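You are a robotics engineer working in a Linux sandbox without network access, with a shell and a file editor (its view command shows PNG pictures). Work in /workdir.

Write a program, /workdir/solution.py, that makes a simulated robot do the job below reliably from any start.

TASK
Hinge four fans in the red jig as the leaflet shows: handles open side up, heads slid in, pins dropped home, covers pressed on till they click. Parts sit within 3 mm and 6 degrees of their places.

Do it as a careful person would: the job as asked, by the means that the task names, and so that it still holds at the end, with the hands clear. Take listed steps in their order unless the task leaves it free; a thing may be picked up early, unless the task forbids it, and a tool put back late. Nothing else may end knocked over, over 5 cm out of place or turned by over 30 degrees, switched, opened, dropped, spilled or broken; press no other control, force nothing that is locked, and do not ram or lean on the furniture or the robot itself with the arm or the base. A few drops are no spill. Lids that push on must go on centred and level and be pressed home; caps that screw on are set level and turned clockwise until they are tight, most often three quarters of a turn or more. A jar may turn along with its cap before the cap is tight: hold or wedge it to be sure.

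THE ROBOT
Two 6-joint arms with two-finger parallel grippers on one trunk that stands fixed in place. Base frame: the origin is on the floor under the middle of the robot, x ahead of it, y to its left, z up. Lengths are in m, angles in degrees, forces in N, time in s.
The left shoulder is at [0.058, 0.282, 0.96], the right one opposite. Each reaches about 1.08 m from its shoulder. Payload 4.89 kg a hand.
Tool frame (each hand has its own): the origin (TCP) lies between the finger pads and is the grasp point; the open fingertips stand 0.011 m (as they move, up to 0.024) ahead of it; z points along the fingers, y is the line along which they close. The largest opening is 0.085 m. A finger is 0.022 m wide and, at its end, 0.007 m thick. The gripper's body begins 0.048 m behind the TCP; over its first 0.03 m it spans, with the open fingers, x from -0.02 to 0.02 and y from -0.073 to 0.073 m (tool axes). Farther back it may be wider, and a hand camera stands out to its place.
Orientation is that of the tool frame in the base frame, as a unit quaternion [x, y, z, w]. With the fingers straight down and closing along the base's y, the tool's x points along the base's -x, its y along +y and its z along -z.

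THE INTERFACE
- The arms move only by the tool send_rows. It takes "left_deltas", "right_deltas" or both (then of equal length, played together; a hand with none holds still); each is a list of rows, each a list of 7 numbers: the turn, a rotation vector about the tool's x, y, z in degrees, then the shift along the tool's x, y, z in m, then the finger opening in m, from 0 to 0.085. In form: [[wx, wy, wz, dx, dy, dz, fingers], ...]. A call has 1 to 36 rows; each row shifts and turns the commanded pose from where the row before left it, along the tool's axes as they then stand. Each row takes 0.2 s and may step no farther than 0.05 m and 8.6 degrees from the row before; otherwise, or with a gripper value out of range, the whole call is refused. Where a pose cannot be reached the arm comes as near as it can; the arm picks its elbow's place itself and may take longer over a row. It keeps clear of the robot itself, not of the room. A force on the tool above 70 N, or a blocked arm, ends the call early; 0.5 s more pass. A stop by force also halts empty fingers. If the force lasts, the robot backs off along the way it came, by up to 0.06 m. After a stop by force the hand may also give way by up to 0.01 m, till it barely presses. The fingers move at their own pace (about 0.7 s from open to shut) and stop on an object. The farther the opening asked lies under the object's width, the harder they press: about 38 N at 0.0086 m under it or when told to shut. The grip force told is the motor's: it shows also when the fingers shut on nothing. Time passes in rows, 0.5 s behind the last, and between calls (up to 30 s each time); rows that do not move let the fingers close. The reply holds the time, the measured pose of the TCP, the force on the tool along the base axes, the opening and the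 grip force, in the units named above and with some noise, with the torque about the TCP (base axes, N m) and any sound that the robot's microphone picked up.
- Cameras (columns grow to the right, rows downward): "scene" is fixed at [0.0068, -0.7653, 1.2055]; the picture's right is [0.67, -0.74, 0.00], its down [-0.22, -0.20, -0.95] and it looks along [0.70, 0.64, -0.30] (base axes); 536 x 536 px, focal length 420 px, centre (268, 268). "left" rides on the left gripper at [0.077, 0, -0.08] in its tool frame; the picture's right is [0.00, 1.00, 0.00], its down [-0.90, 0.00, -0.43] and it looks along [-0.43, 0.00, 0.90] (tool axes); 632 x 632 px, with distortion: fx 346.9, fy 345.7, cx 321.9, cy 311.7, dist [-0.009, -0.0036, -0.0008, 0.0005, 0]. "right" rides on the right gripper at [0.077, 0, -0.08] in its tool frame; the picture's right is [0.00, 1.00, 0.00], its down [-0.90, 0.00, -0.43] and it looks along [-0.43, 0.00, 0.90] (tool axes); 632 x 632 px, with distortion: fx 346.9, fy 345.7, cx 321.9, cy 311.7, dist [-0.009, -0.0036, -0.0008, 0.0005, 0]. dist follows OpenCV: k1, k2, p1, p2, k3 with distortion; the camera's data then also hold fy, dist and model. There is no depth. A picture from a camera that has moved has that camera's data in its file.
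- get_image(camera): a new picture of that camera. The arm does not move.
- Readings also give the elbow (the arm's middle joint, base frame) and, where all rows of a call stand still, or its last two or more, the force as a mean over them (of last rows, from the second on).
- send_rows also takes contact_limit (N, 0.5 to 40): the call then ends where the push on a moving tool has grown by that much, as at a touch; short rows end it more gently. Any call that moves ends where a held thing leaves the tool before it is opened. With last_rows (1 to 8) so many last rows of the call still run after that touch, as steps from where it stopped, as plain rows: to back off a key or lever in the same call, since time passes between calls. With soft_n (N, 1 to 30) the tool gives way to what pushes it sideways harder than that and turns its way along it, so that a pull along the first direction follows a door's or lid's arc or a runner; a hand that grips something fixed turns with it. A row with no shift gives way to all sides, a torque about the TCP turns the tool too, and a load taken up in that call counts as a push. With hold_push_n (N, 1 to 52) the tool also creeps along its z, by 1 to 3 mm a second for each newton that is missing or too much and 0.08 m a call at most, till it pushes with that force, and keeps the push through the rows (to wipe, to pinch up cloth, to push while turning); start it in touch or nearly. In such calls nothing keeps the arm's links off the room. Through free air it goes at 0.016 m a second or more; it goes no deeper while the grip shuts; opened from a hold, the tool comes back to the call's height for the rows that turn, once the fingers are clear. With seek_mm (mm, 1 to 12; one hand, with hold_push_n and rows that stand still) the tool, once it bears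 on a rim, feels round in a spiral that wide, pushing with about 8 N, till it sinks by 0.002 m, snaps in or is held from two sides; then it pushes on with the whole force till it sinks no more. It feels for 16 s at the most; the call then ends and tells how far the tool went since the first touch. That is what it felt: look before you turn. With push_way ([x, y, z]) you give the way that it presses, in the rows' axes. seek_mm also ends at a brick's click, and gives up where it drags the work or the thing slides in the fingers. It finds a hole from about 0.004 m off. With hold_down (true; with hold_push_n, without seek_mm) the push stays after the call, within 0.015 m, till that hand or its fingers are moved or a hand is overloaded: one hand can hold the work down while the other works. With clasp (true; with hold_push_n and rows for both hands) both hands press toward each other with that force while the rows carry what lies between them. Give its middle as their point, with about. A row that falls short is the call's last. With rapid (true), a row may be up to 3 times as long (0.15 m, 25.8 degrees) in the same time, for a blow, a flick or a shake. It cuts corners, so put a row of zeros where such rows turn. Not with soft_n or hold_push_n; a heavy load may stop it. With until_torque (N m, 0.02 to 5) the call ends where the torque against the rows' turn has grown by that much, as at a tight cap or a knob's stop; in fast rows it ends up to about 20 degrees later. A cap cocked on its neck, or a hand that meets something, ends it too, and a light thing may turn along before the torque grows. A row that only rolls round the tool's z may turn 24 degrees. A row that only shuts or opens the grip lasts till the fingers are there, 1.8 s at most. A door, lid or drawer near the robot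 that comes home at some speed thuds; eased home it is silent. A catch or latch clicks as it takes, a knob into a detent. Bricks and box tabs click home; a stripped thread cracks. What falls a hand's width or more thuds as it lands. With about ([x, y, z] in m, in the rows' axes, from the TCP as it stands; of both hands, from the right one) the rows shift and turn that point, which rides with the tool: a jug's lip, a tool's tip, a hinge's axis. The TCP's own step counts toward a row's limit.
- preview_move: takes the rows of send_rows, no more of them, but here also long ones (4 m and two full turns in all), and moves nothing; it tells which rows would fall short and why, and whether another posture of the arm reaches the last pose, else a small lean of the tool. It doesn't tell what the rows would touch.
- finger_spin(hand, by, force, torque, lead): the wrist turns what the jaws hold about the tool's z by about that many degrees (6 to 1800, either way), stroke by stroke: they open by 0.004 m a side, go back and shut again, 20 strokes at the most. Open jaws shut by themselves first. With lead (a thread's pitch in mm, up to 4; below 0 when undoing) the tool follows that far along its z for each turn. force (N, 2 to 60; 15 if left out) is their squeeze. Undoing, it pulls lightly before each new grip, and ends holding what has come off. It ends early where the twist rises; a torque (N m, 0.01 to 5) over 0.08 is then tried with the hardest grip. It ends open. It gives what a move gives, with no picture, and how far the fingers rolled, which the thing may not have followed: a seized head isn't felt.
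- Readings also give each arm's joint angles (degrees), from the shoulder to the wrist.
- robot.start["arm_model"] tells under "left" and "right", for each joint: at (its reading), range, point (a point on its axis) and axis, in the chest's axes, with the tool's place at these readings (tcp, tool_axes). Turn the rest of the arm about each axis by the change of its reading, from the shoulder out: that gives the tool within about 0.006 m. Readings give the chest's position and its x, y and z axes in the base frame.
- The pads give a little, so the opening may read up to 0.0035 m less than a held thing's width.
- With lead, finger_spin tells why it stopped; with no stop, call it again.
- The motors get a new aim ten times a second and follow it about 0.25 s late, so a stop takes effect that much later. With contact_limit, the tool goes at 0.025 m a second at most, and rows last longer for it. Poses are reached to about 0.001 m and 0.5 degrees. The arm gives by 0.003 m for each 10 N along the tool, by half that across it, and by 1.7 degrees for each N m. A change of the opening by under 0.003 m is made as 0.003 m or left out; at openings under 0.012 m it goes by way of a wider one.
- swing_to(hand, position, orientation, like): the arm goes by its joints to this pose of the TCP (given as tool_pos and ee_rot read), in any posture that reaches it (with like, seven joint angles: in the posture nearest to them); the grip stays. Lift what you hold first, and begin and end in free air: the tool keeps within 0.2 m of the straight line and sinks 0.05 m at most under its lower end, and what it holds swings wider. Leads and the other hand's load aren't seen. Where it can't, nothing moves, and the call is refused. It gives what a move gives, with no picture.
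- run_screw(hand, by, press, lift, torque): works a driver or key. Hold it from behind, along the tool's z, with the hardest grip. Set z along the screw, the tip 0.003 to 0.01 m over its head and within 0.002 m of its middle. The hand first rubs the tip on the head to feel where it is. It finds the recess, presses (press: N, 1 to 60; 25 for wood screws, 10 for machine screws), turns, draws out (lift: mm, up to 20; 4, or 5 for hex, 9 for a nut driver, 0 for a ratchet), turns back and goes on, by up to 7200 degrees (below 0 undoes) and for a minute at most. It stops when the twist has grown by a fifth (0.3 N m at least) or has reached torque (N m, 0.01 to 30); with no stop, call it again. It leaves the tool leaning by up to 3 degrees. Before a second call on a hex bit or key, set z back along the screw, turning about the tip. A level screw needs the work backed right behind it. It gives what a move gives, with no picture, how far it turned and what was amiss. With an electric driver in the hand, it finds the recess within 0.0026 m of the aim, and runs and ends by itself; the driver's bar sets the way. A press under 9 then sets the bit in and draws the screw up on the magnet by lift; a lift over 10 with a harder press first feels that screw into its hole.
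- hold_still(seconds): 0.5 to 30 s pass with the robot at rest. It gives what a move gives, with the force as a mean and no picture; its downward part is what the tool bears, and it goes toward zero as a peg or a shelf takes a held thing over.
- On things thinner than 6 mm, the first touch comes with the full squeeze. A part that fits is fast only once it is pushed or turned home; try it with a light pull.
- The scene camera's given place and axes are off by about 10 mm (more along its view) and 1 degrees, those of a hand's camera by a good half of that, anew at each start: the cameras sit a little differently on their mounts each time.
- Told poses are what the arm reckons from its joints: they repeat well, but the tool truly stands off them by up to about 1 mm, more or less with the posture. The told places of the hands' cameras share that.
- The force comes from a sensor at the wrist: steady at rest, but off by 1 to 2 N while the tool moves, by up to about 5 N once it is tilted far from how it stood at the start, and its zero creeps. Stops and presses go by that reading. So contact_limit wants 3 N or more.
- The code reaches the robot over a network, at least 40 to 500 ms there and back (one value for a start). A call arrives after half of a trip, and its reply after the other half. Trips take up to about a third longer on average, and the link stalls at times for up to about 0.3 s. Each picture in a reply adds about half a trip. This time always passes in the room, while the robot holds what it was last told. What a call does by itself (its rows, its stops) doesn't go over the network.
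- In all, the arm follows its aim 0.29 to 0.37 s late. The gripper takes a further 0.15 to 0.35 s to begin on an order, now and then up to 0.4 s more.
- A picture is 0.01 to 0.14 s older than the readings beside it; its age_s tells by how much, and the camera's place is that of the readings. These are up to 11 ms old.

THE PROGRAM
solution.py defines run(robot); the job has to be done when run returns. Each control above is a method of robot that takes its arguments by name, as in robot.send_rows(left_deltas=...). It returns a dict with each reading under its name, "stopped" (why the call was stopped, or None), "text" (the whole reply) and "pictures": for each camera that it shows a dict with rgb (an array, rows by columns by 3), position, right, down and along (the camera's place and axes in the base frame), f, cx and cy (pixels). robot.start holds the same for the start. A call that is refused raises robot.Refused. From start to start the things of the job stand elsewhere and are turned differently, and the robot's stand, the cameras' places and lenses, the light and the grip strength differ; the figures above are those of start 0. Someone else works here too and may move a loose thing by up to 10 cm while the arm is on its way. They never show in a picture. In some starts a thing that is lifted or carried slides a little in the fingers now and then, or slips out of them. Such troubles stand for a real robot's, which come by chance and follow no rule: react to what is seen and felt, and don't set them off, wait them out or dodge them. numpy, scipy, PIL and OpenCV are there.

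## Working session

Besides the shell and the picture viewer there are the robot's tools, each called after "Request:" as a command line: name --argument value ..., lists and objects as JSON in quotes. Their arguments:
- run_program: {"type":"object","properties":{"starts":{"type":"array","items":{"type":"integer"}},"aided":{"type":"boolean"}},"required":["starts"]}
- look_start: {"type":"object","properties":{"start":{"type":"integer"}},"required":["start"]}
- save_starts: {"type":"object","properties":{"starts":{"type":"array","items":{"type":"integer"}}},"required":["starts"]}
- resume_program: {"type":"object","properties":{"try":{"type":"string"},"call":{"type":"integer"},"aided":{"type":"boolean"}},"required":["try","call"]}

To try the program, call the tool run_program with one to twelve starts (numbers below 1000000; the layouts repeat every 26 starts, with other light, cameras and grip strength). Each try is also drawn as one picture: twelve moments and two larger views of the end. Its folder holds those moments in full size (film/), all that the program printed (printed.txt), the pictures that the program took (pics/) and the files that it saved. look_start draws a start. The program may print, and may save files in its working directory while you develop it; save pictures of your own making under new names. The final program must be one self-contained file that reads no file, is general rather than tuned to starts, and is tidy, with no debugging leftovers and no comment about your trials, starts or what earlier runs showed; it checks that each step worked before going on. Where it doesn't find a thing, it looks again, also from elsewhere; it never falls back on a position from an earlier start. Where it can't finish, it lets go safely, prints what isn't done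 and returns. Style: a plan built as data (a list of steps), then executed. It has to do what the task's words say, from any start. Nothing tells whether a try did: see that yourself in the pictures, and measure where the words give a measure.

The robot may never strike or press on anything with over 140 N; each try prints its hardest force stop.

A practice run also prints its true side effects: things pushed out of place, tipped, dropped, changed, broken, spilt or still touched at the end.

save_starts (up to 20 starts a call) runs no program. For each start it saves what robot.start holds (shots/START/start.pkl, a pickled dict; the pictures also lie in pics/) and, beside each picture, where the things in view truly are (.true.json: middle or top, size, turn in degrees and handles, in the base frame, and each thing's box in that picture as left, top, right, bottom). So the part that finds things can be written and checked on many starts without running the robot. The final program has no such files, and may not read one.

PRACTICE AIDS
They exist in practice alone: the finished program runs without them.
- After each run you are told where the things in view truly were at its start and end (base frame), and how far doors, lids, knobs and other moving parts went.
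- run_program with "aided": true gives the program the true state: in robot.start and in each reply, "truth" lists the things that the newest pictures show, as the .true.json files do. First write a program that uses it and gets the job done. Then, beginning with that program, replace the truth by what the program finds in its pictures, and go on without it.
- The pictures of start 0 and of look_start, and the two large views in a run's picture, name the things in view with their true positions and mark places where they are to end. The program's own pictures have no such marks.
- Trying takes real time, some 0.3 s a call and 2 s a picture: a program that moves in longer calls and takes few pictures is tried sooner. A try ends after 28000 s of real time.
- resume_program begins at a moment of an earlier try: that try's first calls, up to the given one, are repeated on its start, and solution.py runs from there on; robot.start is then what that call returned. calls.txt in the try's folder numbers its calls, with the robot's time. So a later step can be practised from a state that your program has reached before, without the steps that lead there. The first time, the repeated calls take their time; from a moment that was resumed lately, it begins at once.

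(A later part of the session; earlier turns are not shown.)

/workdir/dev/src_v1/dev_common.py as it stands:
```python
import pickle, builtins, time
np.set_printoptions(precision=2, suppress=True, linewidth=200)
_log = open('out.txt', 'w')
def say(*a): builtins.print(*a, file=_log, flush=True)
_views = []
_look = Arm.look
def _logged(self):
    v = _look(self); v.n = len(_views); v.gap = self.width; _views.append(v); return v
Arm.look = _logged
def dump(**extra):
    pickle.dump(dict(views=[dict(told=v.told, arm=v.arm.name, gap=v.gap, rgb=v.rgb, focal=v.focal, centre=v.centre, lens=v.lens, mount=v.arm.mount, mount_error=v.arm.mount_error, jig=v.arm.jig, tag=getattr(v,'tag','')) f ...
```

```bash
cd /workdir; cat src/h_job.py src/i_run.py src/dev_common.py
```

```text
# ---------------------------------------------------------------------------- the job

# What stands about the jig and is to be left alone.
SURROUNDINGS = [
    Box((BENCH_EDGE, -2000, -40), (1500, 2000, 0)),                                 # the bench
    Box((-4, -182, 0), (8, 250, 305), shift(174, 0, 4) @ turn(Y, 30)),              # the leaflet
    Box((174, -178, 0), (370, 246, 9)),                                             # its foot
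    Box((-26, 564, 0), (46, 674, 165)), Box((-14, 577, 165), (34, 684, 278)),       # the spray bottle
    Box((305, 250, 0), (390, 450, 20)), Box((415, -600, 0), (600, 600, 270)),       # boxes and cartons
    Box((165, 520, 0), (370, 770, 65)),                                             # finished fans
    Box((250, -400, 0), (440, -170, 28)),                                           # the scale
]
UNSEEN = Box((BENCH_EDGE, -2000, 0), (1500, 2000, 70))      # holds all the parts before they are found
JIG_VIEWS = (300, 0, 0), (270, 0, 30), (260, 45, 10), (250, -40, -12), (260, -45, 30), (250, -90, 5), (250, -130, 10)
SEARCH_VIEWS = (0.15, -0.25, 0, 5), (-0.15, 0.25, 0, -10), (0.5, 0, -30, 15), (-0.5, 0, 30, -15), (0, 0.9, 0, 0), (0, -0.9, 0, 0)


class Job:
    """What is known of the bench, and the steps that the arms can take there."""

    def __init__(self, robot):
        self.arms = self.right, self.left = Arm(robot, 'right'), Arm(robot, 'left')
        self.fixed = [UNSEEN]
        self.parts, self.surveyed, self.part = [], set(), None

    def obstacles(self, *but):
        unseen = [UNSEEN] if len(self.surveyed) < len(KINDS) else []
        held = [arm.load for arm in self.arms]
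        return self.fixed + unseen + self.part_boxes(0.0, *but, *held)

    def part_boxes(self, margin, *but):
        return [box for part in self.parts if part not in but for box in part.boxes(margin)]

    def loose(self, kind):
        return [part for part in self.parts if isinstance(part, kind) and part.lane is None]

    def mounted(self, kind, lane):
        return next((part for part in self.parts if isinstance(part, kind) and part.lane == lane), None)

    def go(self, arm, goal):
        """Take one arm to the goal, with the other out of its way."""
        for other in self.arms:
            if other is not arm and apart(other.pose, other.home)[0] > 20:
                other.travel(other.home, self.obstacles())
        arm.travel(goal, self.obstacles())

    def look_from(self, arm, pose):
        """A list of the picture from this pose; empty if there is no room for the hand there."""
        arm.gap = OPEN
        if arm.clearance([pose], arm.bulk(), self.obstacles())[0] < ROOM or not arm.route(pose, self.obstacles()):
            return []
        self.go(arm, pose)
        return [arm.look()]

    # ------------------------------------------------------------------------ looking round

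    def park(self):
        for arm in self.arms:
            arm.travel(arm.home, self.obstacles())

    def find_jig(self):
        views = []
        for x, y in ((620, -170), (640, -400), (640, 60), (500, -170)):
            views += self.look_from(self.right, shift(x, y, 360) @ pointing())
            jig = spot_jig(views)
            if jig is not None:
                for arm in self.arms:
                    arm.reckon_from(jig)
                self.fixed = SURROUNDINGS + JIG.solids
                return
        raise Trouble('the jig is not to be seen')

    def measure_jig(self, name):
        arm, views = getattr(self, name), []
        arm.look()
        for nearer in (0, 30):
            for distance, yaw, tilt in JIG_VIEWS:
                target = np.array([20, arm.side * 50, 10])
                views += self.look_from(arm, arm.viewpoint(target, distance - nearer, arm.side * yaw, tilt))
            if calibrate(arm, views):
                return
        raise Trouble(f'the {name} camera does not show the jig well')

    def search(self, kind, area, known, wanted):
        """Parts in the area besides those known, looked for from more places and farther afield while some lack."""
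        x, y, half_x, half_y = area
        arm = self.left if y > LANES[0] + 60 else self.right
        views, found = [], []
        for count, (dx, dy, yaw, tilt) in enumerate(SEARCH_VIEWS):
            target = np.array([x + dx * half_x, y + dy * half_y, kind.height])
            views += self.look_from(arm, arm.viewpoint(target, kind.distance, yaw, tilt))
            if len(views) >= 2:
                wider = 100 * (count > 2)
                found = find_parts(kind, views, (x, y, half_x + wider, half_y + wider), known)
                if len(found) >= wanted:
                    break
        return found[:wanted]

    def survey(self, kind):
        """Find the parts of a kind where they are laid out."""
        found = self.search(kind, kind.supply, [], len(LANES))
        self.parts += found
        self.fixed = self.fixed + [box.moved(part.pose) for part in found for box in kind.stand]
        self.surveyed.add(kind)

    def find_again(self, part):
        """Look for a part round the place where it was last known."""
        self.parts.remove(part)
        known = [other for other in self.parts if type(other) is type(part)]
        self.parts += self.search(type(part), (*part.pose[:2, 3], 110, 110), known, 1)

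    def recover(self):
        """After a step that failed: free the hands, and find the part that it was about."""
        for arm in self.arms:
            if arm.load is not None and arm.width > arm.load.width - 2.5:
                raise Trouble('still holding')
            if arm.load is not None:
                arm.load.pose, arm.load = arm.pose @ inverse(arm.grasp), None
        part, self.part = self.part, None
        if part is not None:
            self.find_again(part)

    def see(self, part, view):
        """Bring the part's pose up to date from a picture in which it is expected."""
        found = part.fitted(part.pose, [view], self.part_boxes(0.5, part))
        if found.score < 0.85 * part.good:
            raise Trouble(f'the {part.name} is not where it was')
        part.pose = found.pose

    # ------------------------------------------------------------------------ handling

    def take(self, take):
        """Grip the part, lift it and see how it sits in the fingers."""
        arm, part, planned = take.arm, take.part, take.part.pose
        arm.gap, self.part = take.opening, part
        self.go(arm, take.start @ take.grasp @ shift(z=-BACK_OFF))
        self.see(part, arm.look())
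        if apart(planned, part.pose)[0] > 5:
            raise Trouble(f'the {part.name} has moved')
        tool = part.pose @ inverse(planned) @ take.start @ take.grasp
        arm.slide(tool @ shift(z=-28))
        if not arm.slide(tool, step=5, rest=1, contact_limit=8):
            raise Trouble(f'the fingers met something on their way to the {part.name}')
        arm.set_fingers(part.width - 9)
        if not part.width - 2.5 < arm.width < part.width + 2.5 + take.opening - part.opening:
            raise Trouble(f'the fingers did not get the {part.name}')
        arm.load, arm.grasp = part, take.grasp
        lean = twist(inverse(planned) @ take.start)[3] * isinstance(part, Handle)
        if not arm.slide(shift(z=LIFT) @ arm.aim, step=12, rest=2):
            raise Trouble(f'the {part.name} did not come up with the hand')
        self.measure_load(arm, arm.look(), lean)

    def measure_load(self, arm, view, lean=0.0):
        """Find how the part now sits between the pads; taken with a lean, it need not have come square."""
        part, slack, reaches = arm.load, np.array([4, 0.7, 4, 1.5, 5, 1.0]), (7, 5, 3, 2, 1.5, 1.5)
        guess = view.tool @ inverse(arm.grasp)
        fits = [fit(part.shape, guess, [view], slack, reaches)]
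        moves = grid(span(12, 1.5), [0], span(9, 1.5), [0], span(20, 2), [0])
        if abs(lean) > 1:
            middle = shift(z=part.tips[0][2])
            moves = middle @ grid(span(4, 2), span(4, 1), span(6, 2), np.linspace(0, -lean, 12), span(4, 4), [0]) @ inverse(middle)
            slack[[1, 3]] = 2, 5
        fits.append(fit(part.shape, hunt(part.shape, guess, [view], moves), [view], slack, reaches[1:]))
        found = fits[int(fits[1].score > fits[0].score + 0.05)]
        if found.score < 0.5:
            raise Trouble(f'the {part.name} is not to be seen in the fingers')
        arm.grasp, part.pose = inverse(found.pose) @ view.tool, found.pose

    def present(self, arm, end, entry, lane=None):
        """Hold the part before its place and measure both in one picture. Gives the place as seen."""
        self.go(arm, end @ entry @ arm.grasp)
        view = arm.look()
        self.measure_load(arm, view)
        if lane is None:
            return end
        handle = self.mounted(Handle, lane)
        if handle is None:
            slack = np.array([1, 1, 0.5, 0.1, 0.1, 0.2])
            return fit(JIG, ORIGIN, [view], slack, (3, 2, 1.5), self.part_boxes(1.0)).pose @ end
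        before = handle.pose
        self.see(handle, view)
        return handle.pose @ inverse(before) @ end

    def ease(self, arm, pose, force=6.0):
        """Move the held part gently to the pose, or until it touches. Gives what is left, in the pose's axes."""
        arm.slide(pose @ arm.grasp, step=4, rest=1, contact_limit=force)
        if arm.width < arm.load.width - 2.5:
            raise Trouble(f'the {arm.load.name} has slipped out of the fingers')
        arm.load.pose = arm.pose @ inverse(arm.grasp)
        return twist(inverse(pose) @ arm.load.pose)[:3]

    def let_go(self, arm):
        """Open the fingers and draw them back."""
        part, arm.load = arm.load, None
        arm.set_fingers(arm.width + part.opening - part.width)
        arm.slide(arm.drawn_in(arm.aim @ shift(z=-BACK_OFF)), rest=2)

    def press(self, point, force):
        """Press straight down on a point with the shut fingertips. Gives the arm and the height reached."""
        tools = np.array([shift(*point) @ pointing(0, tilt) @ shift(-8 * (tilt > 0), 0, -fingertip(0))
                          for tilt in (0, 8, 16)])
        costs = np.array([strain(arm, shift(z=8) @ tools, 0, self.obstacles()) + (0, 1, 2)
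                          + 2 * (apart(arm.pose, arm.home)[0] < 20) for arm in self.arms])
        row, column = np.unravel_index(costs.argmin(), costs.shape)
        arm, tool = self.arms[row], tools[column]
        arm.gap = 0.0
        self.go(arm, shift(z=9) @ tool)
        arm.slide(shift(z=-3) @ tool, step=3, contact_limit=4)
        arm.play([], rest=10, hold_push_n=force, push_way=list(map(float, -tool[2, :3])))
        height = point[2] + arm.pose[2, 3] - tool[2, 3]
        arm.slide(shift(z=30) @ arm.aim, rest=2)
        return height

    # ------------------------------------------------------------------------ the four steps of a fan

    def fetch(self, kind, lane):
        """Get a part into a hand that can mount it in the lane, setting it down between the arms if need be."""
        self.part = None
        if not all(self.mounted(earlier, lane) for earlier in KINDS[:KINDS.index(kind)]):
            raise Trouble('the lane is not ready')
        handle = self.mounted(Handle, lane)
        seat = shift(0, lane, POCKET_FLOOR) if handle is None else handle.pose @ kind.seat
        for _ in range(5):
            if not self.loose(kind):
                raise Trouble(f'no loose {kind.name} is to be seen')
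            ways = Ways(self.arms, kind, seat, self.obstacles())
            take = ways.best_take(self.loose(kind))
            self.take(take)
            arm, part = take.arm, take.part
            end, seated = ways.best_end(arm)
            if seated:
                return arm, part, self.present(arm, end, kind.entry, lane)
            self.present(arm, end, shift(z=14))
            self.ease(arm, shift(z=-1.5) @ end)
            self.let_go(arm)
            part.pose = end
        raise Trouble(f'no {kind.name} gets to the lane')

    def seat_handle(self, lane):
        arm, handle, seat = self.fetch(Handle, lane)
        self.ease(arm, seat @ shift(z=15))
        if self.ease(arm, seat @ shift(z=-1), 10)[2] > 2 and self.ease(arm, seat @ shift(z=-1), 10)[2] > 7:
            raise Trouble('the handle does not enter its pocket')
        self.let_go(arm)
        handle.pose = seat
        self.see(handle, arm.look())
        if not sits(handle.pose, seat, 1.8, 1.5):
            raise Trouble('the handle does not lie in its pocket')
        handle.lane = lane

    def slide_head(self, lane):
        arm, head, seat = self.fetch(Head, lane)
        self.ease(arm, seat @ shift(24, 0, 12))
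        if self.ease(arm, seat @ shift(24, 0, 0.5))[2] > 1.5:
            raise Trouble('the head does not go between the rails')
        left = self.ease(arm, seat @ shift(-3, 0, 0.5), 5)
        if left[0] > 4.2:
            raise Trouble('the lug does not go into the fork')
        self.let_go(arm)
        view, handle = arm.look(), self.mounted(Handle, lane)
        self.see(handle, view)
        head.pose = seat = handle.pose @ Head.seat
        self.see(head, view)
        if not sits(head.pose @ shift(*LUG_HOLE), seat @ shift(*LUG_HOLE), 1.6, 4):
            raise Trouble('the holes of lug and fork do not line up')
        head.lane = lane

    def drop_pin(self, lane):
        arm, pin, seat = self.fetch(Pin, lane)
        self.ease(arm, seat @ shift(z=PIN_LENGTH + 1.5))
        if self.ease(arm, seat @ Pin.held_to, 5)[2] > 4:
            raise Trouble('the pin does not go in')
        self.let_go(arm)
        pin.pose = seat
        if self.press(seat[:3, 3], 8) > seat[2, 3] + 1.5:
            raise Trouble('the pin stands proud')
        pin.lane = lane

    def press_cover(self, lane):
        arm, cover, seat = self.fetch(Cover, lane)
        for each in self.arms:
            each.heard = ''
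        arm.slide(seat @ shift(z=12) @ arm.grasp)
        self.ease(arm, seat @ shift(z=5))
        if self.ease(arm, seat, 4)[2] > 2.6:
            raise Trouble('the cover does not go down on the handle')
        self.let_go(arm)
        cover.pose = seat
        for force in (30, 50):
            self.press(seat[:3, 3], force)
            if any('snap' in each.heard or 'click' in each.heard for each in self.arms):
                cover.lane = lane
                return
        raise Trouble('the cover does not click')


def sits(pose, seat, distance, angle):
    off = apart(pose, seat)
    return off[0] < distance and off[1] < angle


# ---------------------------------------------------------------------------- the plan

PLAN = [
    (Job.park,), (Job.find_jig,),
    (Job.measure_jig, 'right'), (Job.survey, Pin), (Job.survey, Head),
    (Job.measure_jig, 'left'), (Job.survey, Cover), (Job.survey, Handle),
    *[(step, lane) for step in (Job.seat_handle, Job.slide_head, Job.drop_pin, Job.press_cover) for lane in LANES[::-1]],
    (Job.park,),
]


def run(robot):
    job = Job(robot)
    for step, *arguments in PLAN:
        for _ in range(3):
            try:
                step(job, *arguments)
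                break
            except Trouble as trouble:
                reason = trouble
                try:
                    job.recover()
                except Trouble:
                    print('gave up:', step.__name__, *arguments, reason)
                    return
        else:
            print('not done:', step.__name__, *arguments, reason)


import pickle, builtins, time, traceback, functools
np.set_printoptions(precision=2, suppress=True, linewidth=200)
_log = open('out.txt', 'w'); _calls = [0]; _views = []; _fits = []
def say(*a): builtins.print(f'[{_calls[0]}]', *a, file=_log, flush=True)
_look = Arm.look
def _logged(self):
    v = _look(self); _calls[0] += 1; v.n = len(_views); v.meta = dict(told=v.told, arm=self.name, gap=self.width, focal=v.focal, centre=v.centre, lens=v.lens, mount=self.mount, mount_error=self.mount_error, call=_calls[0], origin=self.origin)
    _views.append(v.meta); return v
Arm.look = _logged
_read = Arm.read
def _read2(self, reply):
    _read(self, reply)
    if reply is not self.robot.start: _calls[0] += 1
    h = [l for l in reply['text'].splitlines() if l.startswith('heard')]
    if reply['stopped'] or h: say('   ', self.name, 'STOP' if reply['stopped'] else '', (reply['stopped'] or '').replace('the force on the tool changed by as much as was asked; the commanded pose now lies on the row\'s line, as far along as the tool got','touch'), *h, 'at', self.pose[:3,3], 'F', self.force, 'w', round(self.width,1))
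Arm.read = _read2
_fit = fit
def _name(shape): return next((k.name for k in KINDS if k.shape is shape), 'jig')
def fit(shape, pose, views, *a, **k):
    f = _fit(shape, pose, views, *a, **k)
    if len(views) == 1 and hasattr(views[0], 'n'): _fits.append((views[0].n, _name(shape), f.pose, f.score))
    return f
def _wrap(cls, name, show):
    old = getattr(cls, name)
    @functools.wraps(old)
    def new(*a, **k):
        pre = show(a, None, None)
        r = old(*a, **k)
        show(a, r, pre if pre is not None else True)
        return r
    setattr(cls, name, new)
def _s_see(a, r, pre):
    if pre is None: return a[1].pose
    say(f'  see {a[1].name} v{a[2].n}', twist(a[1].pose), 'd', twist(inverse(pre) @ a[1].pose), 'sc', round(max(f[3] for f in _fits if f[0] == a[2].n and f[1] == a[1].name), 2))
def _s_load(a, r, pre):
    if pre is None: return a[1].grasp
    say(f'  load {a[1].load.name} v{a[2].n} d', twist(pre @ inverse(a[1].grasp)), 'sc', [round(float(f[3]), 2) for f in _fits[-2:]], 'w', round(a[1].width, 1))
def _s_take(a, r, pre):
    t = a[1]
    if pre is None: say(f' take {t.part.name} {t.arm.name} cost {t.cost:.1f} at', twist(t.part.pose)[[0,1,2,5]], 'rel', twist(inverse(t.part.pose) @ t.start)[3:], 'grasp', t.grasp[:3,3], round(-np.degrees(np.arcsin(t.grasp[2,0]))), 'flip' * int(t.grasp[1,1] < 0))
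def _s_ease(a, r, pre):
    if pre is not None: say('  ease left', r, 'F', a[1].force)
def _s_press(a, r, pre):
    if pre is not None: say('  press', a[2], 'N: height over seat', np.round(r - a[1][2], 2))
def _s_end(a, r, pre):
    if pre is not None and not r[1]: say('  stage at', twist(r[0])[[0,1,2,5]])
def _s_survey(a, r, pre):
    if pre is not None: say('search', a[1].name, np.round(a[2]), [tuple(np.round(twist(p.pose)[[0,1,2,5]]).astype(int).tolist()) for p in r])
for _c, _n, _f in ((Job,'see',_s_see),(Job,'measure_load',_s_load),(Job,'take',_s_take),(Job,'ease',_s_ease),(Job,'press',_s_press),(Ways,'best_end',_s_end),(Job,'search',_s_survey)): _wrap(_c, _n, _f)
def _step(f):
    @functools.wraps(f)
    def g(job, *a):
        say('STEP', f.__name__, *[getattr(x, 'name', x) for x in a]); _jobs[:] = [job]
        try: return getattr(Job, f.__name__)(job, *a)
        except Trouble as e: say('TROUBLE', e); raise
    return g
_jobs = []
PLAN = [(_step(s[0]),) + tuple(s[1:]) for s in PLAN]
_run = run
def run(robot):
    try: _run(robot)
    except Exception: say(traceback.format_exc()); raise
    finally:
        for a in _jobs[0].arms: say(a.name, 'jig', twist(inverse(a.origin)), 'mount', twist(a.mount_error))
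        pickle.dump(dict(views=_views, fits=_fits), open('views.pkl', 'wb'))
```

```bash
cd /workdir; cat runs/016_start1/out.txt | cut -c1-220
```

```text
[0] STEP park
[2] STEP find_jig
[4] STEP measure_jig right
[19] STEP survey pin
[23] search pin [-125    0   70  200] [(-127, -47, 36, 0), (-120, -8, 36, 0), (-134, -86, 36, 0), (-141, -126, 36, 0)]
[23] STEP survey head
[28] search head [  20 -320  170  150] [(21, -276, 32, 12), (162, -338, 32, 12), (40, -364, 32, 12), (143, -250, 32, 12)]
[28] STEP measure_jig left
[44] STEP survey cover
[48] search cover [-80 330 110 180] [(-77, 289, 17, 1), (-78, 340, 17, 1), (-78, 391, 17, 0), (-76, 238, 17, 1)]
[48] STEP survey handle
[52] search handle [ 80 370 230 200] [(102, 220, 0, 0), (67, 282, 0, 29), (116, 436, 0, -121), (253, 345, 0, -110)]
[52] STEP seat_handle -135.0
[52]  take handle right cost 1.6 at [ 67.16 281.87   0.24  28.65] rel [-0. -0.  0.] grasp [-9.88  0.   45.48] 24 
[56]   see handle v25 [ 67.03 282.11  -0.14  -0.03   0.01  28.52] d [-0.    0.27 -0.37 -0.01 -0.02 -0.13] sc 0.99
[61]   load handle v26 d [ 0.52 -0.32  0.93 -0.32 -0.27 -0.11] sc [0.99, 0.99] w 20.8
[65]   load handle v27 d [-0.01 -0.02  0.01 -0.04 -0.    0.03] sc [1.0, 1.0] w 20.8
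[66]   ease left [ 0.24 -0.14  0.38] F [ 0.1 -0.3  0. ]
[67]   ease left [-0.14 -0.15  4.63] F [-5.2 -0.4  7.8]
[68]     right STOP stopped in row 3 (right hand): touch at [  -9.61 -134.89   59.89] F [-0.5  0.2  0.6] w 20.8
[68]   ease left [ 0.26 -0.03  1.32] F [-0.5  0.2  0.6]
[71]   see handle v28 [   0.22 -134.95   14.96    0.05    0.     -0.04] d [ 0.07 -0.04  0.02  0.    0.   -0.03] sc 0.94
[71] STEP seat_handle -45.0
[71]  take handle right cost 1.7 at [101.51 219.54   0.35  -0.17] rel [-0.  0.  0.] grasp [-9.88  0.   45.48] 24 
[74]   see handle v29 [101.4  219.87  -0.1   -0.07   0.09  -0.18] d [-0.11  0.33 -0.45 -0.   -0.   -0.01] sc 1.0
[79]   load handle v30 d [-0.66 -0.03  0.76  0.28  0.09 -0.05] sc [0.98, 0.98] w 20.8
[81]   load handle v31 d [-0.06 -0.01  0.04 -0.04  0.    0.  ] sc [0.99, 0.99] w 20.8
[82]   ease left [-0.48  0.16  0.12] F [-0.6  0.  -0.1]
[83]   ease left [-0.18  0.05  0.92] F [-0.5  0.2  0.2]
[86]   see handle v32 [ -0.02 -44.67  15.03   0.    -0.     0.  ] d [-0.06  0.29 -0.14 -0.   -0.02 -0.01] sc 0.92
[86] STEP seat_handle 45.0
[86]  take handle left cost 7.4 at [ 116.06  435.84   -0.1  -120.66] rel [0. 0. 0.] grasp [24.28  0.   46.75] -15 
[91]   see handle v33 [ 116.65  435.61   -0.33   -0.11    0.01 -120.7 ] d [-0.1   0.62 -0.22 -0.   -0.   -0.04] sc 1.0
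[96]   load handle v34 d [-0.1   0.06  0.35 -0.1  -0.26 -0.02] sc [1.0, 1.0] w 20.8
[96]   stage at [-125.  125.    0.   90.]
[100]   load handle v35 d [ 0.06  0.03 -0.05 -0.01 -0.04 -0.01] sc [1.0, 1.0] w 20.8
[101]     left STOP stopped in row 5 (left hand): touch at [-124.11  149.43   45.65] F [0.7 0.7 1. ] w 20.8
[101]   ease left [-0.19 -0.68  0.85] F [0.7 0.7 1. ]
[103]  take handle right cost 0.5 at [-125.  125.    0.   90.] rel [0. 0. 0.] grasp [ 0.    0.   47.58] 0 
[106]   see handle v36 [-125.02  124.49   -0.09   -0.03    0.02   90.12] d [-0.51  0.02 -0.09 -0.01  0.03  0.12] sc 1.0
[111]   load handle v37 d [ 0.73 -0.16 -0.37 -0.01 -0.07 -0.13] sc [0.96, 0.96] w 20.8
[113]   load handle v38 d [-0.09 -0.03  0.08 -0.09  0.03 -0.01] sc [0.99, 0.99] w 20.8
[114]   ease left [-0.   -0.63 -0.13] F [ 0.1  0.3 -0.4]
[115]   ease left [-0.11  0.38  1.27] F [-0.5 -0.1  3. ]
[118]   see handle v39 [ 0.02 45.8  14.91 -0.04  0.02 -0.05] d [ 0.1   0.57 -0.08 -0.01  0.03 -0.04] sc 1.0
[118] STEP seat_handle 135.0
[118]  take handle left cost 18.1 at [ 252.87  344.74   -0.09 -110.42] rel [33. -0. -0.] grasp [ 6.28  0.   46.75] -15 
[122]   see handle v40 [ 253.24  344.74   -0.23   -0.01   -0.05 -110.64] d [-0.13  0.34 -0.14  0.03  0.01 -0.22] sc 0.99
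[127]   load handle v41 d [-0.84  0.08  0.09  0.04 -0.12 -0.22] sc [1.0, 1.0] w 21.2
[127]   stage at [-125.  125.    0.   90.]
[130]   load handle v42 d [ 0.02  0.05  0.01  0.06 -0.03  0.03] sc [0.98, 0.99] w 21.2
[131]     left STOP stopped in row 5 (left hand): touch at [-124.19  132.03   46.37] F [1.1 1.  0.4] w 20.8
[131]   ease left [-0.17 -0.67  1.24] F [1.1 1.  0.4]
[133]  take handle right cost 0.5 at [-125.  125.    0.   90.] rel [0. 0. 0.] grasp [ 0.    0.   47.58] 0 
[137]   see handle v43 [-125.47  124.43   -0.16   -0.03    0.02   90.  ] d [-0.57  0.47 -0.16 -0.    0.03  0.  ] sc 1.0
[142]   load handle v44 d [ 0.68 -0.16  0.03 -0.03 -0.07 -0.18] sc [0.99, 0.99] w 20.8
[144]   load handle v45 d [-0.09 -0.04  0.07 -0.11  0.04 -0.01] sc [1.0, 1.0] w 20.8
[145]   ease left [ 0.42 -0.52  0.28] F [0.1 0.1 0.4]
[146]     right STOP stopped in row 6 (right hand): touch at [ -1.29 135.12  67.2 ] F [ 0.   0.2 -0.1] w 20.8
[146]   ease left [-0.21 -0.12  5.59] F [ 0.   0.2 -0.1]
[147]     right STOP stopped in row 3 (right hand): touch at [ -1.49 135.02  65.8 ] F [-0.8  0.3 -0.5] w 20.8
[147]   ease left [-0.51 -0.12  4.19] F [-0.8  0.3 -0.5]
[150]   see handle v46 [ -0.76 134.98  15.     0.     0.02   0.06] d [-0.74 -0.14 -0.14 -0.    0.03  0.07] sc 1.0
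[150] STEP slide_head -135.0
[150]  take head right cost 0.4 at [  20.94 -275.93   31.99   11.79] rel [ 0.  0. -0.] grasp [ 0.    0.   12.12] 0 
[152]   see head v47 [  20.98 -275.82   32.22    0.02    0.     11.85] d [ 0.06  0.1   0.23  0.01 -0.2   0.06] sc 0.96
[157]   load head v48 d [-0.51 -0.21  0.26  0.32  0.27  0.03] sc [0.89, 0.89] w 54.9
[159]   load head v49 d [-0.05 -0.01  0.17  0.07 -0.13  0.01] sc [0.94, 0.94] w 54.9
[159]   see handle v49 [   0.34 -134.62   14.82    0.04    0.01   -0.03] d [ 0.12  0.33 -0.14 -0.01  0.01  0.01] sc 1.0
[160]   ease left [-0.24  0.21 -0.14] F [-0.2  0.1 -0.1]
[161]   ease left [-0.29  0.44  0.36] F [ 0.   0.2 -0.1]
[162]     right STOP stopped in row 8 (right hand): touch at [  87.89 -138.63   46.76] F [ 1.1 -0.1 -0.2] w 54.9
[162]   ease left [1.58 0.41 0.46] F [ 1.1 -0.1 -0.2]
[165]   see handle v50 [  -0.58 -134.75   14.81    0.04    0.01    0.08] d [-0.92 -0.13 -0.02 -0.    0.    0.12] sc 0.99
[165]   see head v50 [  87.83 -138.99   33.95    0.01    0.07   -0.44] d [-0.1   0.25 -0.14 -0.04  0.06 -0.52] sc 0.96
[165] STEP slide_head -45.0
[165]  take head right cost 0.5 at [  39.57 -363.76   32.15   12.1 ] rel [ 0.  0. -0.] grasp [-2.8   0.   11.93] 8 
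[167]   see head v51 [  39.93 -363.78   32.18    0.03    0.18   11.82] d [ 0.35 -0.09  0.03 -0.01 -0.01 -0.28] sc 0.94
[172]   load head v52 d [ 0.05 -0.26  0.36 -0.    0.01 -0.01] sc [0.88, 0.86] w 54.9
[175]   load head v53 d [-0.   -0.01 -0.01  0.02  0.05  0.03] sc [0.89, 0.89] w 54.9
[175]   see handle v53 [ -0.04 -44.61  14.72   0.     0.02   0.12] d [-0.03  0.07 -0.32 -0.    0.02  0.11] sc 1.0
[176]   ease left [-0.94 -0.26  0.08] F [-0.4  0.3  0.3]
[177]   ease left [-0.24 -0.66  0.08] F [-0.3  0.3  0.5]
[178]     right STOP stopped in row 8 (right hand): touch at [ 84.73 -48.83  46.34] F [0.3 0.  0.4] w 54.9
[178]   ease left [ 2.11 -0.12  0.27] F [0.3 0.  0.4]
[181]   see handle v54 [ -0.57 -44.62  14.77  -0.     0.02   0.03] d [-0.52 -0.01  0.05 -0.01  0.   -0.09] sc 1.0
[181]   see head v54 [ 87.84 -49.23  34.01  -0.02  -0.01  -0.26] d [-0.1  -0.06 -0.02 -0.02 -0.03 -0.29] sc 0.96
[181] STEP slide_head 45.0
[181]  take head right cost 0.7 at [ 143.17 -249.73   32.16   11.98] rel [-0.  0.  0.] grasp [-2.8   0.   11.93] 8 
[183]   see head v55 [ 143.32 -249.64   32.16   -0.01    0.05   11.83] d [ 0.16  0.05 -0.01 -0.02  0.03 -0.14] sc 0.96
[188]   load head v56 d [-0.28 -0.27  0.53  0.13  0.1  -0.13] sc [0.92, 0.92] w 54.9
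[190]   load head v57 d [ 0.05 -0.04 -0.03 -0.05 -0.07 -0.05] sc [0.92, 0.94] w 54.9
[190]   see handle v57 [ 0.07 45.71 14.86 -0.04  0.01 -0.12] d [ 0.05 -0.09 -0.05 -0.   -0.01 -0.07] sc 1.0
[191]   ease left [-0.14 -0.17 -0.47] F [-0.2  0.8  0.1]
[192]   ease left [ 0.08 -0.36  0.03] F [-0.3  0.6  1.5]
[193]     right STOP stopped in row 8 (right hand): touch at [84.97 40.87 46.21] F [0.8 0.4 0.5] w 54.9
[193]   ease left [ 1.98 -0.43  0.13] F [0.8 0.4 0.5]
[196]   see handle v58 [-0.99 45.44 14.77 -0.05  0.01 -0.24] d [-1.05 -0.28 -0.09 -0.   -0.   -0.13] sc 1.0
[196]   see head v58 [87.36 40.39 33.91 -0.08  0.02 -0.23] d [-0.14 -0.09 -0.14 -0.03  0.    0.01] sc 0.96
[196] STEP slide_head 135.0
[196]  take head right cost 1.0 at [ 162.15 -337.76   31.97   12.1 ] rel [ 0.  0. -0.] grasp [-5.21  0.   11.44] 15 
[198]   see head v59 [ 162.07 -337.53   32.17   -0.05    0.17   11.83] d [-0.03  0.25  0.2  -0.05  0.18 -0.27] sc 0.93
[203]   load head v60 d [ 0.1  -0.24  0.81  0.28  0.86  0.08] sc [0.91, 0.91] w 54.9
[206]   load head v61 d [ 0.01 -0.04 -0.   -0.08  0.05 -0.05] sc [0.87, 0.87] w 54.9
[206]   see handle v61 [ -0.81 135.49  14.63  -0.01   0.07   0.07] d [-0.05  0.51 -0.36 -0.01  0.05  0.01] sc 0.98
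[207]   ease left [-0.03 -0.19 -0.08] F [-0.4  0.5  0.6]
[208]   ease left [-0.12 -0.39  0.42] F [-0.6  0.4  2.4]
[209]     right STOP stopped in row 8 (right hand): touch at [ 81.71 130.97  45.58] F [ 0.5 -0.5  0.9] w 54.9
[209]   ease left [ 2.45 -0.4   0.69] F [ 0.5 -0.5  0.9]
[212]   see handle v62 [ -0.72 135.38  14.75  -0.     0.06   0.03] d [ 0.09 -0.11  0.12  0.   -0.01 -0.04] sc 1.0
[212]   see head v62 [ 87.69 130.75  34.07  -0.01   0.07  -0.35] d [-0.11 -0.08  0.12 -0.    0.01 -0.38] sc 0.9
[212] STEP drop_pin -135.0
[212]  take pin right cost 1.3 at [-119.67   -7.58   35.9     0.  ] rel [ 0.  0. -0.] grasp [-3.4   0.   17.23] 8 
[214]   see pin v63 [-119.78   -7.6    35.89   -0.31   -0.18    0.  ] d [-0.11 -0.02 -0.01 -0.08 -0.07 -0.  ] sc 0.62
[219]   load pin v64 d [ 0.32 -0.14  1.01  0.08 -1.11 -0.  ] sc [0.92, 0.82] w 6.8
[221]   load pin v65 d [-0.31 -0.05  0.19  0.1   0.07  0.  ] sc [0.98, 0.83] w 6.8
[221]   see handle v65 [  -0.71 -134.82   14.92    0.04    0.02    0.05] d [-0.13 -0.07  0.12 -0.01  0.01 -0.04] sc 1.0
[222]   ease left [-0.96 -0.76  0.58] F [0.  0.2 1. ]
[223]   ease left [0.05 0.26 0.26] F [0.3 0.3 1. ]
[227]     right STOP stopped in row 4 (right hand): touch at [  45.4  -134.55   78.37] F [-0.1  0.1  1.5] w 0.0
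[229]   press 8 N: height over seat -0.07
[229] STEP drop_pin -45.0
[229]  take pin right cost 1.3 at [-126.83  -47.03   35.88    0.  ] rel [-0.  0.  0.] grasp [-3.4   0.   17.23] 8 
[232]   see pin v66 [-126.83  -46.94   35.88   -0.41   -0.18    0.  ] d [-0.    0.09  0.   -0.1  -0.08 -0.  ] sc 0.62
[237]   load pin v67 d [ 0.92 -0.17  0.14  0.78 -0.18 -0.  ] sc [0.82, 0.46] w 6.8
[239]   load pin v68 d [-0.45 -0.1   0.    0.23 -0.58  0.  ] sc [0.94, 0.74] w 6.8
[239]   see handle v68 [ -0.71 -44.57  14.86  -0.01   0.04   0.03] d [-0.14  0.05  0.09 -0.01  0.02 -0.  ] sc 0.97
[240]   ease left [ 0.14 -0.05 -0.02] F [-0.2  0.5  0.5]
[241]   ease left [ 0.05  0.05 -0.42] F [0.6 0.2 0.9]
[245]     right STOP stopped in row 5 (right hand): touch at [ 44.74 -44.15  78.24] F [0.3 0.6 1.4] w 0.0
[247]   press 8 N: height over seat -0.12
[247] STEP drop_pin 45.0
[247]  take pin right cost 1.3 at [-133.95  -86.37   35.98    0.  ] rel [ 0.  0. -0.] grasp [-3.4   0.   17.23] 8 
[249]   see pin v69 [-133.76  -86.48   36.     -0.36   -0.21   -0.  ] d [ 0.19 -0.1   0.02 -0.17 -0.05 -0.  ] sc 0.59
[254]   load pin v70 d [-0.38 -0.17  0.13  1.98 -1.31 -0.  ] sc [0.93, 0.88] w 6.8
[256]   load pin v71 d [-0.21 -0.06  0.15  0.21  0.14 -0.  ] sc [0.89, 0.56] w 6.8
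[256]   see handle v71 [-0.67 45.53 14.8  -0.05  0.01 -0.24] d [ 0.32  0.09  0.03 -0.   -0.    0.  ] sc 0.97
[257]   ease left [ 0.28 -0.43 -0.35] F [-0.2  0.5  0.6]
[258]   ease left [ 0.18 -0.18 -0.25] F [-0.2  0.3  0.9]
[262]     right STOP stopped in row 4 (right hand): touch at [45.58 45.85 78.42] F [0.6 0.5 1.4] w 0.0
[264]   press 8 N: height over seat -0.01
[264] STEP drop_pin 135.0
[264]  take pin right cost 1.3 at [-141.09 -125.71   36.11    0.  ] rel [ 0. -0. -0.] grasp [-3.4   0.   17.23] 8 
[266]   see pin v72 [-141.03 -125.85   36.12   -0.37   -0.1     0.  ] d [ 0.06 -0.14  0.01 -0.18 -0.07 -0.  ] sc 0.59
[271]   load pin v73 d [-0.38 -0.26  0.46  2.06 -0.98 -0.01] sc [0.9, 0.91] w 6.8
[273]   load pin v74 d [-0.03 -0.03 -0.05  0.14  0.2  -0.  ] sc [0.91, 0.51] w 6.8
[273]   see handle v74 [ -0.73 135.24  14.93  -0.     0.04  -0.03] d [-0.01 -0.14  0.18 -0.   -0.02 -0.06] sc 0.97
[274]   ease left [ 0.32  0.17 -0.03] F [-0.2  0.3  0.8]
[275]   ease left [ 0.03 -0.54  0.27] F [-0.3  0.5  1. ]
[279]     right STOP stopped in row 4 (right hand): touch at [ 45.12 135.15  78.39] F [-0.1  0.8  2.1] w 0.0
[281]   press 8 N: height over seat -0.14
[281] STEP press_cover -135.0
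[281]  take cover right cost 0.8 at [-76.13 238.46  16.79   0.64] rel [ 0.  0. -0.] grasp [ 0.    0.   20.81] 0 
[283]   see cover v75 [-76.43 239.4   16.87   0.03   0.05   0.6 ] d [-0.29  0.94  0.08  0.   -0.02 -0.04] sc 1.0
[288]   load cover v76 d [-0.44 -0.06 -0.22 -0.1  -0.58 -0.18] sc [0.97, 0.97] w 20.4
[292]   load cover v77 d [ 0.14 -0.06 -0.74 -0.22  0.07 -0.05] sc [0.8, 0.7] w 20.4
[292]   see handle v77 [  -0.52 -134.74   14.94    0.03    0.02    0.24] d [ 0.19  0.09  0.01 -0.    0.    0.19] sc 0.98
[294]   ease left [ 0.12 -0.92  0.08] F [-0.1  0.5  1. ]
[295]   ease left [0.23 0.48 0.38] F [-0.3 -0.2  1.1]
[299]     right STOP stopped in row 5 (right hand): touch at [  -0.7  -134.88   82.78] F [-0.1  0.4  1.7] w 0.0
[300]     right   heard: snap at [  -0.6  -135.18   81.08] F [-7.5 -0.3 28.5] w 0.0
[301]   press 30 N: height over seat -0.39
[301] STEP press_cover -45.0
[301]  take cover right cost 0.8 at [-76.93 289.4   16.72   1.25] rel [ 0.  0. -0.] grasp [ 0.    0.   20.81] 0 
[304]   see cover v78 [-77.09 290.46  16.76   0.01   0.06   1.24] d [-0.14  1.07  0.04  0.   -0.02 -0.01] sc 1.0
[309]   load cover v79 d [ 0.36 -0.12  0.26 -0.05 -0.45 -0.02] sc [0.97, 0.97] w 20.4
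[310]     right STOP stopped in row 32 (right hand): the held thing left the tool; the commanded pose is now the measured one at [ -6.94 -69.37  99.67] F [-0.4  0.6  0.4] w 10.8
[310] TROUBLE the right arm was held up: stopped in row 32 (right hand): the held thing left the tool; the commanded pose is now the measured one
[322] search cover [ -7. -70. 110. 110.] []
[322] STEP press_cover -45.0
[322]  take cover right cost 1.0 at [-77.7  340.43  16.6    1.09] rel [-0. -0.  0.] grasp [-2.12  0.   20.72] 5 
[324]   see cover v86 [-77.58 341.29  16.74  -0.01   0.04   1.12] d [ 0.14  0.86  0.14 -0.   -0.03  0.03] sc 0.96
[329]   load cover v87 d [ 0.32 -0.12  0.51 -0.02 -0.47 -0.04] sc [1.0, 1.0] w 20.4
[333]   load cover v88 d [-0.28  0.05  0.55  0.04  0.27  0.09] sc [0.68, 0.67] w 20.4
[333]   see handle v88 [ -0.64 -44.62  14.85  -0.     0.02   0.3 ] d [ 0.06 -0.05 -0.01  0.01 -0.02  0.27] sc 0.94
[335]   ease left [-0.51 -0.57 -0.16] F [-0.7  0.4  0.7]
[336]   ease left [0.19 0.19 1.84] F [-0.2  0.2  4.6]
[340]     right STOP stopped in row 5 (right hand): touch at [ -0.56 -44.78  82.76] F [-0.1  0.2  1.9] w 0.0
[341]     right   heard: snap at [  0.04 -44.98  80.96] F [-7.6 -1.5 29.2] w 0.0
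[342]   press 30 N: height over seat -0.43
[342] STEP press_cover 45.0
[342]  take cover left cost 1.4 at [-78.43 391.47  16.65  -0.33] rel [0. 0. 0.] grasp [-4.22  0.   20.44] 10 
[346]   see cover v89 [-78.05 391.92  16.4   -0.03   0.13  -0.36] d [ 0.38  0.45 -0.25 -0.    0.05 -0.03] sc 1.0
[351]   load cover v90 d [ 0.84  0.22 -0.92 -0.03 -0.61  0.09] sc [1.0, 1.0] w 20.4
[353]   load cover v91 d [ 0.42  0.04 -0.63  0.1  -0.45 -0.11] sc [0.68, 0.65] w 20.4
[353]   see handle v91 [ 0.05 45.4  14.88 -0.05  0.03 -0.3 ] d [ 0.72 -0.12  0.08 -0.    0.01 -0.06] sc 0.91
[355]   ease left [0.91 0.52 0.14] F [-0.3  0.7  1. ]
[356]   ease left [0.87 0.62 0.65] F [0.1 0.3 2.1]
[362]     right STOP stopped in row 4 (right hand): touch at [ 0.38 44.93 82.83] F [0.1 0.2 1.7] w 0.0
[363]     right   heard: snap at [ 0.98 44.93 81.03] F [-7.4 -2.3 29.8] w 0.0
[364]   press 30 N: height over seat -0.39
[364] STEP press_cover 135.0
[364] TROUBLE no loose cover is to be seen
[364] STEP press_cover 135.0
[364] TROUBLE no loose cover is to be seen
[364] STEP press_cover 135.0
[364] TROUBLE no loose cover is to be seen
[364] STEP park
[366] right jig [ 809.31 -170.5   759.66    0.02   -0.01   -0.04] mount [ 4.93 -3.99 -8.17  0.29 -0.36  0.46]
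[366] left jig [ 807.56 -170.3   760.02    0.08    0.24   -0.06] mount [ 1.06  3.03 -6.85  0.08  0.37 -0.22]
```

```bash
cd /workdir; tail -25 runs/016_start2/out.txt | cut -c1-220; cat dev/off.py dev/show.py; cd dev; python3 show.py 016_start2 2 700 44 45
```

```text
[89]   load handle v34 d [ 0.33 -0.09  0.55  0.29  0.05  0.13] sc [0.99, 0.99] w 20.7
[92]   load handle v35 d [-0.09 -0.01  0.07 -0.11  0.05 -0.01] sc [1.0, 1.0] w 20.7
[93]   ease left [0.05 0.39 0.05] F [ 1.7  0.3 -0.1]
[94]   ease left [0.21 0.24 0.95] F [1.6 0.4 2.3]
[97]   see handle v36 [-0.33 44.54 14.99 -0.02  0.01 -0.04] d [-0.33 -0.28  0.06 -0.01 -0.01 -0.05] sc 0.91
[97] STEP seat_handle 135.0
[97]  take handle left cost 15.9 at [229.12 394.49  -0.14 -82.85] rel [28. -0.  0.] grasp [18.    0.   47.58] 0 
[99]   see handle v37 [228.57 394.39  -0.38   0.06  -0.05 -82.59] d [ 0.03 -0.56 -0.24  0.01  0.03  0.26] sc 1.0
[104]   load handle v38 d [-0.61 -0.14 -1.72  0.13  0.58  0.11] sc [0.99, 0.99] w 20.7
[104]   stage at [-125.  152.    0.   90.]
[107]   load handle v39 d [ 0.05 -0.09 -0.03 -0.03 -0.07  0.  ] sc [0.96, 0.96] w 20.7
[108]   ease left [ 0.26 -0.15  1.62] F [-0.3 -0.1  3.3]
[110]  take handle right cost 0.5 at [-125.  152.    0.   90.] rel [0. 0. 0.] grasp [ 0.    0.   47.58] 0 
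[113]   see handle v40 [-124.99  151.39    0.37    0.03   -0.02   89.84] d [-0.61 -0.01  0.37  0.01 -0.04 -0.16] sc 0.96
[118]   load handle v41 d [ 1.28 -0.01  1.18  0.37 -0.14 -0.13] sc [1.0, 1.0] w 21.3
[120]   load handle v42 d [ 0.04  0.12 -0.01  0.1   0.01  0.04] sc [1.0, 1.0] w 21.3
[121]   ease left [-0.3  -0.3  -0.48] F [ 0.3  0.1 -0.9]
[122]   ease left [-0.25 -0.36  0.72] F [0.4 0.3 0.6]
[125]   see handle v43 [ -0.27 134.89  15.5    0.03   0.06  -0.13] d [-0.12 -0.19 -0.19  0.    0.06 -0.13] sc 0.92
[125] STEP slide_head -135.0
[125]  take head right cost 0.4 at [  -0.54 -268.21   32.31    3.72] rel [-0.  0. -0.] grasp [ 0.    0.   12.12] 0 
[127]   see head v44 [  -0.75 -267.97   31.94   -0.11    0.38    4.06] d [-0.2   0.26 -0.36 -0.04  0.61  0.34] sc 0.92
[132] TROUBLE the head is not to be seen in the fingers
[132] right jig [ 810.01 -220.71  759.19   -0.13   -0.17    0.01] mount [-4.34 -3.27 13.32 -0.06  0.31 -0.47]
[132] left jig [ 810.04 -220.57  759.57   -0.1    -0.14    0.15] mount [ 6.38 -0.73  3.84 -0.27 -0.28  0.15]
import sys,pickle,glob,json; sys.path.insert(0,'/workdir/dev')
from lib import *
np.set_printoptions(precision=2,suppress=True,linewidth=200)
class Rob:
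    def __init__(s,n=0): s.start=pickle.load(open(f'/workdir/shots/{n%26}/start.pkl','rb'))
class Cam: pass
def load(run):
    run=glob.glob(f'/workdir/runs/{run}')[0]; d=pickle.load(open(f'{run}/views.pkl','rb')); V=[]
    files=[f for f in sorted(glob.glob(f'{run}/pics/*.png'),key=lambda f:int(f.split('/')[-1].split('_')[0])) if '/000_' not in f]
    files=files[-len(d['views']):] if len(files)>=len(d['views']) else files
    for n,(e,f) in enumerate(zip(d['views'],files)):
        v=View.__new__(View); a=Cam(); a.name,a.mount,a.mount_error=e['arm'],e['mount'],e['mount_error']
        v.__dict__.update(told=e['told'],arm=a,gap=e['gap'],rgb=cv2.imread(f)[:,:,::-1].copy(),focal=e['focal'],centre=e['centre'],lens=e['lens'],layers={},tag=f"c{e['call']}",n=n,file=f,origin=e['origin']); v.tool=v.told@inverse(a.mount); v.fingers=[b.moved(v.tool,0.5) for b in finger_boxes(v.gap)]
        v.fits=[(k,p,s) for i,k,p,s in d['fits'] if i==n]; V.append(v)
    return V
SH={k.name:k.shape for k in KINDS}; SH['jig']=JIG
def best(v): return [(SH[k],max([f for f in v.fits if f[0]==k],key=lambda f:f[2])[1]) for k in dict.fromkeys(f[0] for f in v.fits)]
def truth(s):
    th={}
    for f in glob.glob(f'/workdir/shots/{s%26}/pics/*.true.json'):
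        for t in json.load(open(f))['things']: th[(t['name'],tuple(t['centre']))]=t
    return {k:[(np.array(t['centre'])*1000,t['yaw']) for kk,t in sorted(th.items()) if kk[0]==n] for k,n in dict(handle='open fan handle',head='loose fan head',pin='hinge pin',cover='grey handle cover').items()}
def draw(v,items=(),s=1,crop=None,label=''):
    im=cv2.resize(v.rgb[:,:,::-1],None,fx=s,fy=s,interpolation=cv2.INTER_CUBIC); c=None
    for shape,pose in items:
        P,px,n,sd=v.edges(shape,pose)
        if not len(P): continue
        off,ct=v.nearest_edges(shape.layer,px,n,sd,1.5); c=px.mean(0) if c is None else c
        for q,o,k in zip(px,off,ct): cv2.circle(im,tuple(np.round(((q+.5)*s-.5)*16).astype(int)),14,(0,255,0) if abs(o)<.7 and k>4 else (0,0,255),-1,shift=4)
    if crop:
        if not np.isscalar(crop): c=v.project(np.array(crop[0],float)); crop=crop[1]
        c=np.clip(c if c is not None else (316,316),crop/2,632-crop/2); x,y=(c-crop/2).astype(int)*s; im=im[y:y+crop*s,x:x+crop*s]
    im=im[::-1,::-1].copy(); cv2.putText(im,f'{v.n} {v.tag} {label}',(5,15),0,0.5,(0,255,255),1); return im
def mosaic(ims,n,size=None,out='/workdir/dev/o.png'):
    if size: ims=[cv2.resize(i,(size,size*i.shape[0]//i.shape[1]),interpolation=cv2.INTER_AREA) for i in ims]
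    ims=list(ims)
    while len(ims)%n: ims.append(ims[0]*0)
    cv2.imwrite(out,np.vstack([np.hstack(ims[i:i+n]) for i in range(0,len(ims),n)]))
def ray(v,uv):
    K=np.array([[v.focal[0],0,v.centre[0]],[0,v.focal[1],v.centre[1]],[0,0,1]]); q=cv2.undistortPoints(np.array(uv,float).reshape(1,1,2),K,v.lens).ravel(); return unit(v.pose[:3,:3]@np.r_[q,1])
def tri(obs):
    A=np.zeros((3,3)); b=np.zeros(3)
    for v,uv in obs: r=ray(v,631-np.array(uv,float)); M=np.eye(3)-np.outer(r,r); A+=M; b+=M@v.pose[:3,3]
    return np.linalg.solve(A,b)
def boxes(v,bs,im=None,s=1):
    im=cv2.resize(v.rgb[:,:,::-1],None,fx=s,fy=s,interpolation=cv2.INTER_CUBIC)
    for b in bs:
        c=b.corners
        if ((c-v.pose[:3,3])@v.pose[:3,2]).min()<20: continue
        q=((v.project(c)+.5)*s-.5).round().astype(int)
        for i in range(8):
            for k in(1,2,4):
                if not i&k: cv2.line(im,tuple(q[i]),tuple(q[i|k]),(0,255,0),1,cv2.LINE_AA)
    return im[::-1,::-1].copy()
from off import *
# show.py run ncols size [-p] [-cCROP] views...
V=load(sys.argv[1]); plain='-p' in sys.argv; crop=next((int(a[2:]) for a in sys.argv if a.startswith('-c')),None)
ns=[int(a) for a in sys.argv[4:] if not a.startswith(('-p','-c'))]
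mosaic([draw(V[n],[] if plain else best(V[n]),s=3 if crop else 2,crop=crop) for n in ns],int(sys.argv[2]),int(sys.argv[3]))
```

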